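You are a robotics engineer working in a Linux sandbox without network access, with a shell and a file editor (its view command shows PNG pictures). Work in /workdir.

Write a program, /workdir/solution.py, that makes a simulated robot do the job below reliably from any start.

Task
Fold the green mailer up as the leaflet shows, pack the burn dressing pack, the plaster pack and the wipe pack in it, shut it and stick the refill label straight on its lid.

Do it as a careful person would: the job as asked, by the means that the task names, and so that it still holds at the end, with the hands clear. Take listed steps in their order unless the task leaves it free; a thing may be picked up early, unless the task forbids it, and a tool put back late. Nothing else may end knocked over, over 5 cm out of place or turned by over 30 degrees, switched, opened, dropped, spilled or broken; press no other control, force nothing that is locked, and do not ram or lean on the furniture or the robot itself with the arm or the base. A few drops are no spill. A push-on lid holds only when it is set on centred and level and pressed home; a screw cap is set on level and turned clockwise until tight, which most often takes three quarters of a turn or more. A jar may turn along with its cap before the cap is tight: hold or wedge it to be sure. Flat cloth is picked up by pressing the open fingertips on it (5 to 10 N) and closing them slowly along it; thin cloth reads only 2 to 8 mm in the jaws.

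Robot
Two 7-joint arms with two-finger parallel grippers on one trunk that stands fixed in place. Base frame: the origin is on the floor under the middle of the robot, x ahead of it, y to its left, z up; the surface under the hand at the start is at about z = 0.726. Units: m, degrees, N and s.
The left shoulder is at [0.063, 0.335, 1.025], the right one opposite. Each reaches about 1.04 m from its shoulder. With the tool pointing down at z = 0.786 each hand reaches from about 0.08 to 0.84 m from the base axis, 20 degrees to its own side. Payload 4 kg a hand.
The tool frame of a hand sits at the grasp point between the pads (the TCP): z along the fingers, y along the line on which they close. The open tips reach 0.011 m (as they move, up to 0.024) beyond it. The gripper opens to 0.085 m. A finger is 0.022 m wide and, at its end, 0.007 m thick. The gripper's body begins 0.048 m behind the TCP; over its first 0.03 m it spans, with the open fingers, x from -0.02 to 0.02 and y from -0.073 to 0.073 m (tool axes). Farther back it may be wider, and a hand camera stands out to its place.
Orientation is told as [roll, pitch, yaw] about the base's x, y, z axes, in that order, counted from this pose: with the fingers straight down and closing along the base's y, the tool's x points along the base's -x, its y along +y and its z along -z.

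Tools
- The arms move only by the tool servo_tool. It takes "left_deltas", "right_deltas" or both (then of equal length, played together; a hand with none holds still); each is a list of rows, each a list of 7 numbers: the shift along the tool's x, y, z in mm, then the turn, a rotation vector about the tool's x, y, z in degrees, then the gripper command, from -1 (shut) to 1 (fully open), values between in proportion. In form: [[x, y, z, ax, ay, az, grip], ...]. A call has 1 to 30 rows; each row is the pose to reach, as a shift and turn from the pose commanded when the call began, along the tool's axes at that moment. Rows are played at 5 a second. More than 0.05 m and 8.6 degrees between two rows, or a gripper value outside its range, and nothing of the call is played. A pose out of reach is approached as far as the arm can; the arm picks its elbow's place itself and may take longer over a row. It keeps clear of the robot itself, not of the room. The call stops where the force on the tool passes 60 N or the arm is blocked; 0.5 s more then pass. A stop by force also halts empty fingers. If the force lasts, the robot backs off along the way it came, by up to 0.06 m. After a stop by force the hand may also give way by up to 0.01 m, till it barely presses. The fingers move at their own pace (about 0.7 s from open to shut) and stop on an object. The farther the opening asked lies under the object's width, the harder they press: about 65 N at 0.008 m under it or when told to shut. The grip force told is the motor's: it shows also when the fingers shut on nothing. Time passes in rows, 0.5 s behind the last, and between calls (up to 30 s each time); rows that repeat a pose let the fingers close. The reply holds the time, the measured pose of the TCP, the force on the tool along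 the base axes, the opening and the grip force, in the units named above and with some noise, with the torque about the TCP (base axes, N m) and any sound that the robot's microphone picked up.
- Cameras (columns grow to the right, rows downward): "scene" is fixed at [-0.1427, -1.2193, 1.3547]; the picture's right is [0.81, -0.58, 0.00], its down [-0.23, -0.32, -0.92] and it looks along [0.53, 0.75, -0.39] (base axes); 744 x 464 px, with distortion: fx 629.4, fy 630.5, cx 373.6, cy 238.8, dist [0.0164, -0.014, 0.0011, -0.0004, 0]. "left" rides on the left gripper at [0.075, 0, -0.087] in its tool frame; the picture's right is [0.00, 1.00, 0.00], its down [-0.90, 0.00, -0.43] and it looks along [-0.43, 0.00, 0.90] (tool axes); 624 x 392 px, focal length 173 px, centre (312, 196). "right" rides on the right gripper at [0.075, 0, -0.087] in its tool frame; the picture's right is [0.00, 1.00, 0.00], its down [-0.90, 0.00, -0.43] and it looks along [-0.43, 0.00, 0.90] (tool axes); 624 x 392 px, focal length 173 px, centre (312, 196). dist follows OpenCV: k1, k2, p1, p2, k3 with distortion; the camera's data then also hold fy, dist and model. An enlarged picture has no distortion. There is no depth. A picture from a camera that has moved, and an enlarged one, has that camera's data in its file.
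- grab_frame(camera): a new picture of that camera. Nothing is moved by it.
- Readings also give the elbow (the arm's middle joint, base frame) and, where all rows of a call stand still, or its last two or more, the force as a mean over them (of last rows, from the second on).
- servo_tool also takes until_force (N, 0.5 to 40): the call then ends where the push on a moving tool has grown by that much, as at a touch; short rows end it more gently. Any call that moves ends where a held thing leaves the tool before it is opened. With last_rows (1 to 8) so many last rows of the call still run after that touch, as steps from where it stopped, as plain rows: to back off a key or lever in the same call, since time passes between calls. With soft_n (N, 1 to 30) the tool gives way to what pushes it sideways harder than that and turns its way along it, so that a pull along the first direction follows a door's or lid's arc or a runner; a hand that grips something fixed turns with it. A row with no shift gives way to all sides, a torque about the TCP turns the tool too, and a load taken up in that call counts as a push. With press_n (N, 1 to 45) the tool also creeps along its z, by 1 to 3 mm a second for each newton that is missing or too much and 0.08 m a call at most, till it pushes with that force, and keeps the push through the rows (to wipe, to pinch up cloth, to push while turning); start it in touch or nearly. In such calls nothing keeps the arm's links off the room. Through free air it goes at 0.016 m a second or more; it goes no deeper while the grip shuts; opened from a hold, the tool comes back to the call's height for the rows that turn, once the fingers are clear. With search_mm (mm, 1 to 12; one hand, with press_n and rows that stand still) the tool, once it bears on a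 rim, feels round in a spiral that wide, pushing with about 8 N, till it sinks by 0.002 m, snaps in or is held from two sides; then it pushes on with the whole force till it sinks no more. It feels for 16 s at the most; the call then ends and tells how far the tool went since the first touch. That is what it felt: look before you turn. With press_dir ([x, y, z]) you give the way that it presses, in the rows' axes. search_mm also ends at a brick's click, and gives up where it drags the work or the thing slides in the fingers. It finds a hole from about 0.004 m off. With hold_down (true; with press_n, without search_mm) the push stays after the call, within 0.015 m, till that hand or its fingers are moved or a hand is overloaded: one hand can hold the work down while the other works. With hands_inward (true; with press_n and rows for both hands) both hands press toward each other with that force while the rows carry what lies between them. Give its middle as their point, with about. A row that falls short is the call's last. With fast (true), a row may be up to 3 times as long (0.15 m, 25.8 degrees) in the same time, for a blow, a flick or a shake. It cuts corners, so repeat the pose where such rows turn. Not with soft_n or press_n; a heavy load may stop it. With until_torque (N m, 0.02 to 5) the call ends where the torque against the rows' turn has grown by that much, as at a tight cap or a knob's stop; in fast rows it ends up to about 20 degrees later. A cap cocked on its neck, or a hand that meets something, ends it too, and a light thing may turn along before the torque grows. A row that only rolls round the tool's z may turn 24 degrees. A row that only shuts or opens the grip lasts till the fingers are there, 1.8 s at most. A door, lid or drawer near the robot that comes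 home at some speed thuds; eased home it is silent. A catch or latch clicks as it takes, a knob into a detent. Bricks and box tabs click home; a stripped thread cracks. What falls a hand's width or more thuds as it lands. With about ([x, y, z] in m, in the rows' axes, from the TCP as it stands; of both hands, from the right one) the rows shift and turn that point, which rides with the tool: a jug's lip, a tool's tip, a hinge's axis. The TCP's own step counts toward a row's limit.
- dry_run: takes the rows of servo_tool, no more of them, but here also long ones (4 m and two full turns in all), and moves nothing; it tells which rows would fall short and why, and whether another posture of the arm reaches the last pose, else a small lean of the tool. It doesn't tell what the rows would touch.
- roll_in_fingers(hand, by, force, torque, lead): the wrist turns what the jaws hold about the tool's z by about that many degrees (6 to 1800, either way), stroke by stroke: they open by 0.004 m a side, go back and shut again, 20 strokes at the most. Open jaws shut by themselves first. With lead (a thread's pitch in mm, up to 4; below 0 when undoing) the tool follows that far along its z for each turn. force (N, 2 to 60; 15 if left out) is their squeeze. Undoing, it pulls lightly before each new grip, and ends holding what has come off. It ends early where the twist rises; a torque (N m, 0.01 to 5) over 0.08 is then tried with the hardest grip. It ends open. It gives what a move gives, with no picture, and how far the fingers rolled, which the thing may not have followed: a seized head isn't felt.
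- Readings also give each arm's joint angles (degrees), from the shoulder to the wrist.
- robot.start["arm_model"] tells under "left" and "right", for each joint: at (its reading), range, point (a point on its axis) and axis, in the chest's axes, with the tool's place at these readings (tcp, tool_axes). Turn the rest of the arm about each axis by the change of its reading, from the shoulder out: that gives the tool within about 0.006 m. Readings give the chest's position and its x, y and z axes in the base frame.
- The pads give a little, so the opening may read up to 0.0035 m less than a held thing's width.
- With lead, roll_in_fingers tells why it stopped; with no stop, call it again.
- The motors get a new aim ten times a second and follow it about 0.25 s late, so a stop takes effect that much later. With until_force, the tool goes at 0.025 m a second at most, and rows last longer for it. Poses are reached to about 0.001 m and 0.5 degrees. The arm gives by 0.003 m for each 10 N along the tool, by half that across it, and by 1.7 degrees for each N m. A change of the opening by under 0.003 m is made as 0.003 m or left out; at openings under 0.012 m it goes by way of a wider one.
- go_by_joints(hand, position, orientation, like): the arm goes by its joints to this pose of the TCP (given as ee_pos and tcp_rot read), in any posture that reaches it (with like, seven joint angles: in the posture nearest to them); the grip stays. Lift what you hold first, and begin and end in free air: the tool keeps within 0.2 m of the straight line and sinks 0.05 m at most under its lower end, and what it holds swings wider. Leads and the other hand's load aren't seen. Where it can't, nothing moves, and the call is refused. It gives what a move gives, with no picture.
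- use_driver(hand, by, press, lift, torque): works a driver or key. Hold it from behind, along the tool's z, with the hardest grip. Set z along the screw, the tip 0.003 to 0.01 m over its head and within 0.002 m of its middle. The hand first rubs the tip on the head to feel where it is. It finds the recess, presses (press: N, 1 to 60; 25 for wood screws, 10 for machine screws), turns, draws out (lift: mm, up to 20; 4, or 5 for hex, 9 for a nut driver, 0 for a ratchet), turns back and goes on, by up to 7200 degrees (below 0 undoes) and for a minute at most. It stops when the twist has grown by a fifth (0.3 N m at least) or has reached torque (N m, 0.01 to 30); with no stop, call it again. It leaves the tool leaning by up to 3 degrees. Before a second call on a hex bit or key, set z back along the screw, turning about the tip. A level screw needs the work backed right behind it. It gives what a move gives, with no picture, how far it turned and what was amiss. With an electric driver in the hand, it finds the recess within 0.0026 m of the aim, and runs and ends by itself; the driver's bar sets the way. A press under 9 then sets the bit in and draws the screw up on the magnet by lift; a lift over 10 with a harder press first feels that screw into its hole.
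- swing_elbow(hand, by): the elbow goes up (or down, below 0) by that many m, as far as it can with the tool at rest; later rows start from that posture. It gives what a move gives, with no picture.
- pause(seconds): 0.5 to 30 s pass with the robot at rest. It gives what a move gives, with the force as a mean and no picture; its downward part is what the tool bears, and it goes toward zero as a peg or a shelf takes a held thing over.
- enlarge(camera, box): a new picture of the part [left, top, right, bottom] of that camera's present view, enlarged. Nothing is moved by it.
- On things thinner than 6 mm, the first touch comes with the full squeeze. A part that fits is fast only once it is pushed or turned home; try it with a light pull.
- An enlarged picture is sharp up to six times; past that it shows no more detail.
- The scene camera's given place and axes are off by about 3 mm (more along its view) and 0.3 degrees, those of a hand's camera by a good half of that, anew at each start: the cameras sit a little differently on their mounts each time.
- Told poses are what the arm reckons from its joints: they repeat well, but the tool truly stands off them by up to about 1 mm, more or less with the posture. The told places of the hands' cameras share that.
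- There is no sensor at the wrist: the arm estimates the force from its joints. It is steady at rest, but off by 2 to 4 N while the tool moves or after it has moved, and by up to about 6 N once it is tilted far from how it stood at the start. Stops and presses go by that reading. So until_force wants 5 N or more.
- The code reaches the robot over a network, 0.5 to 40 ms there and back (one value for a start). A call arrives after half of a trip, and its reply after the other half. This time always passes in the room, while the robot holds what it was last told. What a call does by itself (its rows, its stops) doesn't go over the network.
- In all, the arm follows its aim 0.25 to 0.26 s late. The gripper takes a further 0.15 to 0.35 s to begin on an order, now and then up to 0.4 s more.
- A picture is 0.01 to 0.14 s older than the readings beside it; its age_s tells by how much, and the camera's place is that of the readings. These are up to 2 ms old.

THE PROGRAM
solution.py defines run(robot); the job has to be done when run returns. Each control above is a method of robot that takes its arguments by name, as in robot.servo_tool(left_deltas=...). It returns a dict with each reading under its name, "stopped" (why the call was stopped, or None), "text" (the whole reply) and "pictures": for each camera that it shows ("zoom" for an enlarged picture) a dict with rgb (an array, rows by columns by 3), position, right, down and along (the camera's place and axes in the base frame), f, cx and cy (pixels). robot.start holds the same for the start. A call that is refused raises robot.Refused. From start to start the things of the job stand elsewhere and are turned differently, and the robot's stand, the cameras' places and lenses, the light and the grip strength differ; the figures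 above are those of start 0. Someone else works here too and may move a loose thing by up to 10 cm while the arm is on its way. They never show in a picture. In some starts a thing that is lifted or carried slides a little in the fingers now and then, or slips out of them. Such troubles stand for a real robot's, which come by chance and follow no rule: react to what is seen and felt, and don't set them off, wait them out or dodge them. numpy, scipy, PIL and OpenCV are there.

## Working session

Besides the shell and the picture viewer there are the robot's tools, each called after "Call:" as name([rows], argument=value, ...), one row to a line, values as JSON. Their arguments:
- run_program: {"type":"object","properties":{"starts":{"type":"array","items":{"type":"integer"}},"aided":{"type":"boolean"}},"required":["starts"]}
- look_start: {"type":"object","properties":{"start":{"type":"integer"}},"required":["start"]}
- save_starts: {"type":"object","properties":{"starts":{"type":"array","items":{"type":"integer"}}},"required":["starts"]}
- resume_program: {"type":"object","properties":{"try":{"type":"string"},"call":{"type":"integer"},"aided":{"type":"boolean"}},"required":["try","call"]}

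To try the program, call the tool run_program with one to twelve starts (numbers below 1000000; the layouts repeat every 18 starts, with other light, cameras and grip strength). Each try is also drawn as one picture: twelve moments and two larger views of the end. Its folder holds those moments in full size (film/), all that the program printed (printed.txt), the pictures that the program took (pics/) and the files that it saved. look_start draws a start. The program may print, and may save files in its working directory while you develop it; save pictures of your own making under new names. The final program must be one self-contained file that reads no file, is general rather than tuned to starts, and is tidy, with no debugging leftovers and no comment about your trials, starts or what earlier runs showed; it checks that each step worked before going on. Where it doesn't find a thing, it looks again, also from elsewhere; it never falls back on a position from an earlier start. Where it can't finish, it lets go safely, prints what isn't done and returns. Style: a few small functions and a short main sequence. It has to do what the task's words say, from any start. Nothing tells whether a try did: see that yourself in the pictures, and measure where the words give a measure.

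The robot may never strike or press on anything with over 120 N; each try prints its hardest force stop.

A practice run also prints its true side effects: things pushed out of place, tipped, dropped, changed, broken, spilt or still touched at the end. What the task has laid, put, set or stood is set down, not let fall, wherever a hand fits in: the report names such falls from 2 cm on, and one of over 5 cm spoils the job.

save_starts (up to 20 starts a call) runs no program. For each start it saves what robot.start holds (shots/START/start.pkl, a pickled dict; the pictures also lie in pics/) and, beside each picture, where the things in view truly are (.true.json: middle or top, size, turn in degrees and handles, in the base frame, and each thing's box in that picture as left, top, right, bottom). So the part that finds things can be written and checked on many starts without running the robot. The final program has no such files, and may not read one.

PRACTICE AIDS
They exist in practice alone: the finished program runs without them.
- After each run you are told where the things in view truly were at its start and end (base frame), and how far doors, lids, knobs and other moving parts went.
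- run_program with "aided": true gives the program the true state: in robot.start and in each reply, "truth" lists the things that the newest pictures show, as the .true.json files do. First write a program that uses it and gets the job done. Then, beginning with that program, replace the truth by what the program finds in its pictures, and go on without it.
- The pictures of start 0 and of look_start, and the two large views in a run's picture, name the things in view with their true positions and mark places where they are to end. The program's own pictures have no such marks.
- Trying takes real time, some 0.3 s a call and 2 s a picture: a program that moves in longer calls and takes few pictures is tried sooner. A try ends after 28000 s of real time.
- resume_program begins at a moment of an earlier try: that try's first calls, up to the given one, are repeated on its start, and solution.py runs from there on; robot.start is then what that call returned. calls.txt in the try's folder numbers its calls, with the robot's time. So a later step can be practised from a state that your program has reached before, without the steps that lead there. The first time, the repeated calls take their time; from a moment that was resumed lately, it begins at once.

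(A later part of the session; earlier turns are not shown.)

```bash
cd /workdir && cat src/e_fold.py src/f_packs.py
```

```text
# ---------------------------------------------------------------- folding the mailer

HOLD = Pose((-62, 45, 42), lean(-90, 30))


def aloft(axes, gap=0):
    """A pose beside the mailer and higher than its open lid."""
    return Pose((-20, 230, 310), axes, gap)


def square(box, *creases):
    """Notes that these creases are now held at a right angle."""
    box.update(dict.fromkeys(creases, 90), fixed=box["fixed"].union(creases))


def hold_front(rig, box, side):
    """Pinches the front wall and stands it upright, which holds the whole mailer."""
    way = [aloft(lean(-90, 20, 15), 60), HOLD.opened(60).backed(80)]
    rig.prepare(box, side, way + [HOLD])
    rig.move(box, {side: way})
    rig.pinch(box, {side: HOLD}, 60, 40, aside=(-60 * heading(box["front"])[0], 0, 0))


def leave_front(rig, box, side):
    rig.release([side], 50, 60)
    rig.move(box, {side: [aloft(lean(-90, 20, 15))]})


def press_down(rig, box, side, way, force):
    """Takes a hand along a way and leaves it pressing down at the end."""
    rig.prepare(box, side, way)
    rig.move(box, {side: way})
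    rig.move(box, {side: way[-1:] * 6}, press_n=force, hold_down=True,
             press_dir=(-way[-1].mirrored(side).axes[2]).tolist())


def fold_front(rig, bench, box):
    """One hand presses on the base; the other comes up under the overhanging front wall."""
    lifter = RIGHT if box["y"] > 0 else LEFT
    ramp, pressing = lean(0, 0, 35), lean(-90, 30)

    def under_edge(angle, depth):
        edge = vec(-62, 30, 0) + rot("y", angle) @ (-68, 0, 0)
        return Pose(edge + ramp @ (-11, 0, depth), ramp)

    def on_face(angle, near):
        return pushing("front", (-119, 30), lean(0, 0, near), front=angle)

    press = Pose((50, 50, CARD + 1 + tip_extent(pressing, vec(0, 0, 1))), pressing)
    down = [aloft(lean(-90, 20, 15)), press.moved(0, 0, 40), press.moved(0, 0, 9), press]
    come = [aloft(lean(0, 0, 10)), Pose((-100, 60, 130), lean(0, 0, 15)),
            Pose((-155, 30, 40), ramp), Pose((-155, 30, -25), ramp)]
    fold = ([under_edge(-4, 18)] + [under_edge(a, 18 - a / 8) for a in range(0, 56, 5)]
            + [on_face(a, np.interp(a, (60, 110), (35, 15))) for a in range(62, 147, 7)])
    leave = [on_face(a, 15) for a in range(140, 60, -10)] + [Pose((-115, 30, 55), lean(0, 0, 15))]
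    rig.prepare(box, lifter, come + fold + leave + come[1::-1])
    press_down(rig, box, -lifter, down, 35)
    rig.move(box, {lifter: come})
    rig.move(box, {lifter: fold}, step=8)
    rig.wait(10)
    rig.move(box, {lifter: leave}, step=12)
    rig.move(box, {lifter: come[1::-1], -lifter: [press.moved(0, 0, 90), down[0]]})
    look(rig, box, front=78)
    check(box["front"] > 60, "the front wall does not stand")


def fold_back(rig, bench, box):
    """The left hand tips the blank up; the right takes a back ear and creases the wall by it."""
    def offered(pose, back):
        pose = pose.turned(rot("x", np.interp(back, (0, 55), (15, 0))), (0, -200, 0))
        turn = rot("z", box["yaw"] + np.interp(back, (0, 90), (26, 0)))
        return pose.turned(turn).moved(np.interp(back, (0, 90), (5, 35)), 0, 0)

    def on_ear(back, ear=0):
        return offered(pinching("left_back_ear", (104, 126), rot("y", 90) @ lean(-90, 65),
                                back=back, left_back_ear=ear), back)

    fold = [on_ear(a, np.interp(a, (120, 150), (0, -35)))
            for a in np.linspace(box.setdefault("back", 0), 150, 16)]
    come = [fold[0].opened(45).backed(60).moved(*shift) for shift in ((-80, 0, 200), (0, 0, 40))]
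    ease = [on_ear(*angles) for angles in ((140, -20), (130, 0), (120, 10), (105, 5), (92, 0))]
    leave = [ease[-1].backed(90), aloft(lean(-90, 30, 10))]
    hold_front(rig, box, LEFT)
    rig.prepare(box, RIGHT, come + fold + ease + leave)
    rig.move(box, {RIGHT: come})
    rig.move(box, {LEFT: [offered(HOLD.mirrored(), 0).mirrored()]}, turn=3)
    rig.pinch(box, {RIGHT: fold[0]}, 45, 45)
    leave_front(rig, box, LEFT)
    rig.move(box, {RIGHT: fold}, turn=5)
    rig.wait(10)
    rig.move(box, {RIGHT: ease}, turn=5)
    rig.release([RIGHT], 40, 55)
    rig.move(box, {RIGHT: leave})
    box.update(x=box["x"] + 35, yaw=0)
    look(rig, box, back=85, front=77)
    check(box["back"] > 65, "the back wall does not stand")


def carry(rig, box, side, place):
    """Slides the mailer, held by its front wall, to another place."""
    box.update(place)
    rig.move(box, {side: [HOLD]}, step=12, turn=3)


def fold_ears(rig, bench, box, side):
    """Sweeps both ears of a side far inward with a fingertip, so that they spring back square."""
    def front(angle):
        return pushing("left_front_ear", (-98, 140), lean(-90, 10 - angle / 16),
                       front=90, left_front_ear=angle)

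    def back(angle):
        axes = lean(np.interp(angle, (30, 140), (0, 80)), np.interp(angle, (55, 165), (45, 5)),
                    np.interp(angle, (0, 50, 165), (-10, 5, 24)))
        return pushing("left_back_ear", (82, 140), axes, left_back_ear=angle,
                       back=np.interp(angle, (0, 30, 90, 165), (88, 92, 86, 80)))

    sweep = [*range(0, 166, 15), *[165] * 12, 150, 120, 90, 70]
    come = [aloft(lean(-90, 10, 10)), front(0).moved(-25, 0, 70)]
    fold = ([front(0).moved(-25, 0, 0)] + [front(a) for a in sweep] + [front(70).moved(0, 10, 70)]
            + [back(0).moved(*shift) for shift in ((0, 70, 50), (35, 45, 10), (35, 0, 0))]
            + [back(a) for a in sweep] + [back(70).moved(-20, 60, 60)])
    leave = [aloft(lean(0, 25, 15))]
    hold_front(rig, box, -side)
    carry(rig, box, -side, bench.place_for_side(side))
    rig.prepare(box, side, come + fold + leave)
    rig.move(box, {side: come})
    rig.move(box, {side: fold}, step=13)
    rig.move(box, {side: leave})
    leave_front(rig, box, -side)
    ears = {f"{HANDS[side]}_{wall}_ear": 90 for wall in ("front", "back")}
    look(rig, box, front=box["front"], back=box["back"], **ears)
    check(all(box[ear] > 25 for ear in ears), "an ear still stands out")
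    square(box, *ears)


def across(out, near=15):
    """Tool axes with the jaws across a side wall, leaning clear of the lid."""
    return rot("x", -out) @ lean(0, 0, near)


def raise_side(rig, bench, box, side):
    """One hand tips the mailer up; the other takes the end of the side wall and creases it."""
    pivot, tilt = (200, 12) if side == RIGHT else (100, 18)

    def tipped(pose, outer):
        return pose.turned(rot("x", tilt * max(1 - outer / 35, 0)), (0, -pivot, 0))

    def on_wall(outer, bend=0):
        return tipped(pinching("left_inner", (-12, 222), across(90), left_outer=outer,
                               left_top=bend / 2, left_inner=bend / 2), outer)

    angles = (0, 9, 18, 27, 35, 45, 55, 65, 75, 85, 92, 95)
    come = [aloft(across(45)), on_wall(0).opened(45).backed(45).moved(0, 0, 40)]
    fold = [on_wall(a, min(a / 7, 5, 95 - a)) for a in angles]
    hold = [tipped(HOLD.mirrored(), a).mirrored() for a in angles]
    ease = [on_wall(a) for a in (85, 75, 65, 58)]
    leave = [aloft(across(25))]
    hold_front(rig, box, -side)
    rig.prepare(box, side, come + fold + ease + leave)
    rig.move(box, {side: come})
    rig.move(box, {-side: hold[:1]}, turn=4)
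    rig.pinch(box, {side: fold[0]}, 45, 35)
    rig.move(box, {side: fold, -side: hold}, turn=5)
    rig.wait(4)
    rig.move(box, {side: ease}, turn=5)
    rig.release([side], 40, 40)
    rig.move(box, {side: leave})
    leave_front(rig, box, -side)
    outer = HANDS[side] + "_outer"
    look(rig, box, front=box["front"], back=box["back"], **{outer: 48})
    check(box[outer] > 30, "the side wall does not stand")
    rig.clicks = 0


def stand_back_wall(rig, box, side):
    """Pushes the back wall upright by the tuck flap, so that the side wall can pass its ear."""
    axes = lean(-90, 50)
    behind = 95 + 200 * heading(box["back"])[0]
    come = [aloft(lean(-90, 40, 10)), Pose((behind, 140, 250), axes), Pose((behind, 60, 195), axes)]
    push = [Pose((u, 60, 203), axes) for u in (45, 50, 55, 60, 65, 75)]
    leave = [Pose((75, 140, 250), axes), come[0]]
    rig.prepare(box, side, come + push + leave)
    rig.move(box, {side: come})
    rig.move(box, {side: push}, step=10)
    rig.move(box, {side: leave})


def roll_side(rig, bench, box, side):
    """Open jaws roll the inner wall over the ears and squeeze it in; the palm presses it home."""
    def jaw(v, h, out, gap, near=15):
        middle = vec(1.7 * near - 37.5, v, h) + across(out)[:, 1] * gap / 2
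        return Pose(middle, across(out, near), gap)

    hand = HANDS[side]
    end = vec(-12, 98, 0) + vec(0, *heading(box[hand + "_outer"])) * 144
    come = [aloft(across(45), 30), Pose(end + (0, 35, 30), across(45), 30),
            Pose(np.maximum(end + (0, 35, -40), (-12, 0, 30)), across(50), 30)]
    roll = [jaw(*row) for row in (
        (150, 36, 66, 64), (125, 37, 66, 64), (101, 37, 62, 64), (101, 37, 62, 54),
        (101, 37, 62, 44), *[(101, 37, 62, 32)] * 8, (100, 36, 45, 40), (100, 35, 35, 44),
        (100, 32, 25, 44), (100, 28, 18, 42), (100, 22, 10, 40), (100, 17, 0, 36),
        (100, 15, 0, 28, 23), (100, 15, 0, 18, 23), *[(99.5, 15, 0, 8.5, 23)] * 9)]
    seat = [jaw(99.5, h, 0, 8.5, 23) for h in (-5, -5, -5, -5, 12)]
    leave = [seat[-1].opened(26).moved(0, 0, h) for h in (0, 0, 0, 0, 80)] + [aloft(across(0))]
    box.setdefault(hand + "_inner", 0)
    hold_front(rig, box, -side)
    if side == RIGHT:
        stand_back_wall(rig, box, side)
    rig.prepare(box, side, come + roll + seat + leave)
    rig.move(box, {side: come})
    rig.move(box, {side: roll}, step=7, turn=4)
    rig.move(box, {side: seat}, step=3)
    rig.move(box, {side: leave}, step=20)
    leave_front(rig, box, -side)
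    check(rig.clicks, "the side wall's tabs did not click home")
    square(box, "front", "back", hand + "_outer", hand + "_top", hand + "_inner")
    look(rig, box)


def centre_box(rig, bench, box):
    """Slides the box to where both hands can work on its lid."""
    place = bench.place_for_lid()
    hold_front(rig, box, RIGHT)
    carry(rig, box, RIGHT, place)
    leave_front(rig, box, RIGHT)
    look(rig, box)
    check(np.hypot(box["x"] - place["x"], box["y"] - place["y"]) < 20, "the box did not come along")



# ---------------------------------------------------------------- packing

PACKS = (("warm", 96, 52), ("warm", 88, 50), ("blue", 82, 54))
PACK_HEIGHT, TRAY_FLOOR = 16, 4


def see_pack(view, box, number, allowed):
    """A pack's frame, with u along it and away from the right shoulder, or None."""
    colour, length, width = PACKS[number]
    band = find_printed([view], colour, length, width / 2, box["z"] + TRAY_FLOOR + PACK_HEIGHT,
                        allowed & ~near(box, 75, 110))
    if band:
        x, y, _ = to_world(band, (-width / 4, 0, 0))
        outward = azimuth((x - 63, y + 335))
        return {**band, "x": x, "y": y, "z": box["z"] + TRAY_FLOOR,
                "yaw": outward + wrap(band["yaw"] + 90 - outward, 180)}


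def find_pack(rig, bench, box, number):
    """Of two packs in warm colours, the redder is the burn dressing."""
    alike = sum(other[0] == PACKS[number][0] for other in PACKS[number:])
    for y, x in ((-400, 520), (-280, 600), (-520, 480), (-150, 450)):
        view, allowed, found = overview(rig, RIGHT, y, x), abs(bench.depth(GRID) - 240) < 240, []
        while len(found) < alike and (pack := see_pack(view, box, number, allowed)):
            found.append(pack)
            allowed &= ~near(pack, 60, 36)
        if len(found) == alike:
            return max(found, key=lambda pack: pack["hue"])
    raise Trouble("the pack is not to be seen")


def grip_lightly(rig, side, width):
    """Shuts the jaws a little farther each time, till they just hold a light carton."""
    for gap in np.arange(width - 0.6, width - 5, -0.6):
        rig.jaws(side, gap + 7)
        rig.jaws(side, gap)
        if rig.reading(side, "grasp_force") > 3:
            rig.holding[side] = gap - 5
            return gap
    raise Trouble("the jaws missed the pack")


def put_in(rig, bench, box, number):
    """The right hand stacks a pack in the middle of the box."""
    def at(u, v, h, gap=74):
        return Pose((u, v, h + 8.5), lean(0, 0, 22), gap)

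    pack, floor = find_pack(rig, bench, box, number), CARD + PACK_HEIGHT * number
    bring = [(-45, 190, 84), (-45, 0, 84), (1, 0, 80)]
    for height in (150, 150, 150):
        path = ([at(0, 0, h).placed(pack, RIGHT) for h in (height, 0, 84)]
                + [at(*spot).placed(box, RIGHT) for spot in (*bring, (1, 0, floor))])
        rig.approach(RIGHT, path, pack["y"])
        rig.move(pack, {RIGHT: [at(0, 0, 70)]})
        before, pack = pack, see_pack(snapshot(rig, RIGHT), box, number, near(pack, 70, 45))
        check(pack, "the pack is no longer there")
        if np.linalg.norm(origin(pack) - origin(before)) < 12:
            break
    rig.move(pack, {RIGHT: [at(0, 0, 25)]})
    rig.move(pack, {RIGHT: [at(0, 0, 0)]}, until_force=8)
    gap = grip_lightly(rig, RIGHT, PACKS[number][2])
    rig.move(pack, {RIGHT: [at(0, 0, 84, gap)]}, step=15)
    rig.move(box, {RIGHT: [at(*spot, gap) for spot in bring]}, step=25)
    rig.move(box, {RIGHT: [at(1, 0, floor + 6, gap)]}, until_force=8)
    rig.move(box, {RIGHT: [at(1, 0, floor - 2, gap)]}, step=4)
    rig.holding.clear()
    rig.jaws(RIGHT, gap + 14)
    rig.move(box, {RIGHT: [at(*spot, gap + 14) for spot in ((1, 0, 90), (-30, 0, 130))]}, step=20)
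    colour, length, width = PACKS[number]
    inside = find_printed([snapshot(rig, RIGHT)], colour, length, width / 2,
                          box["z"] + floor + PACK_HEIGHT, near(box, 65, 95))
    rig.move(box, {RIGHT: [at(-45, 230, 200, gap + 14)]})
    check(inside, "the pack is not in the box")
```

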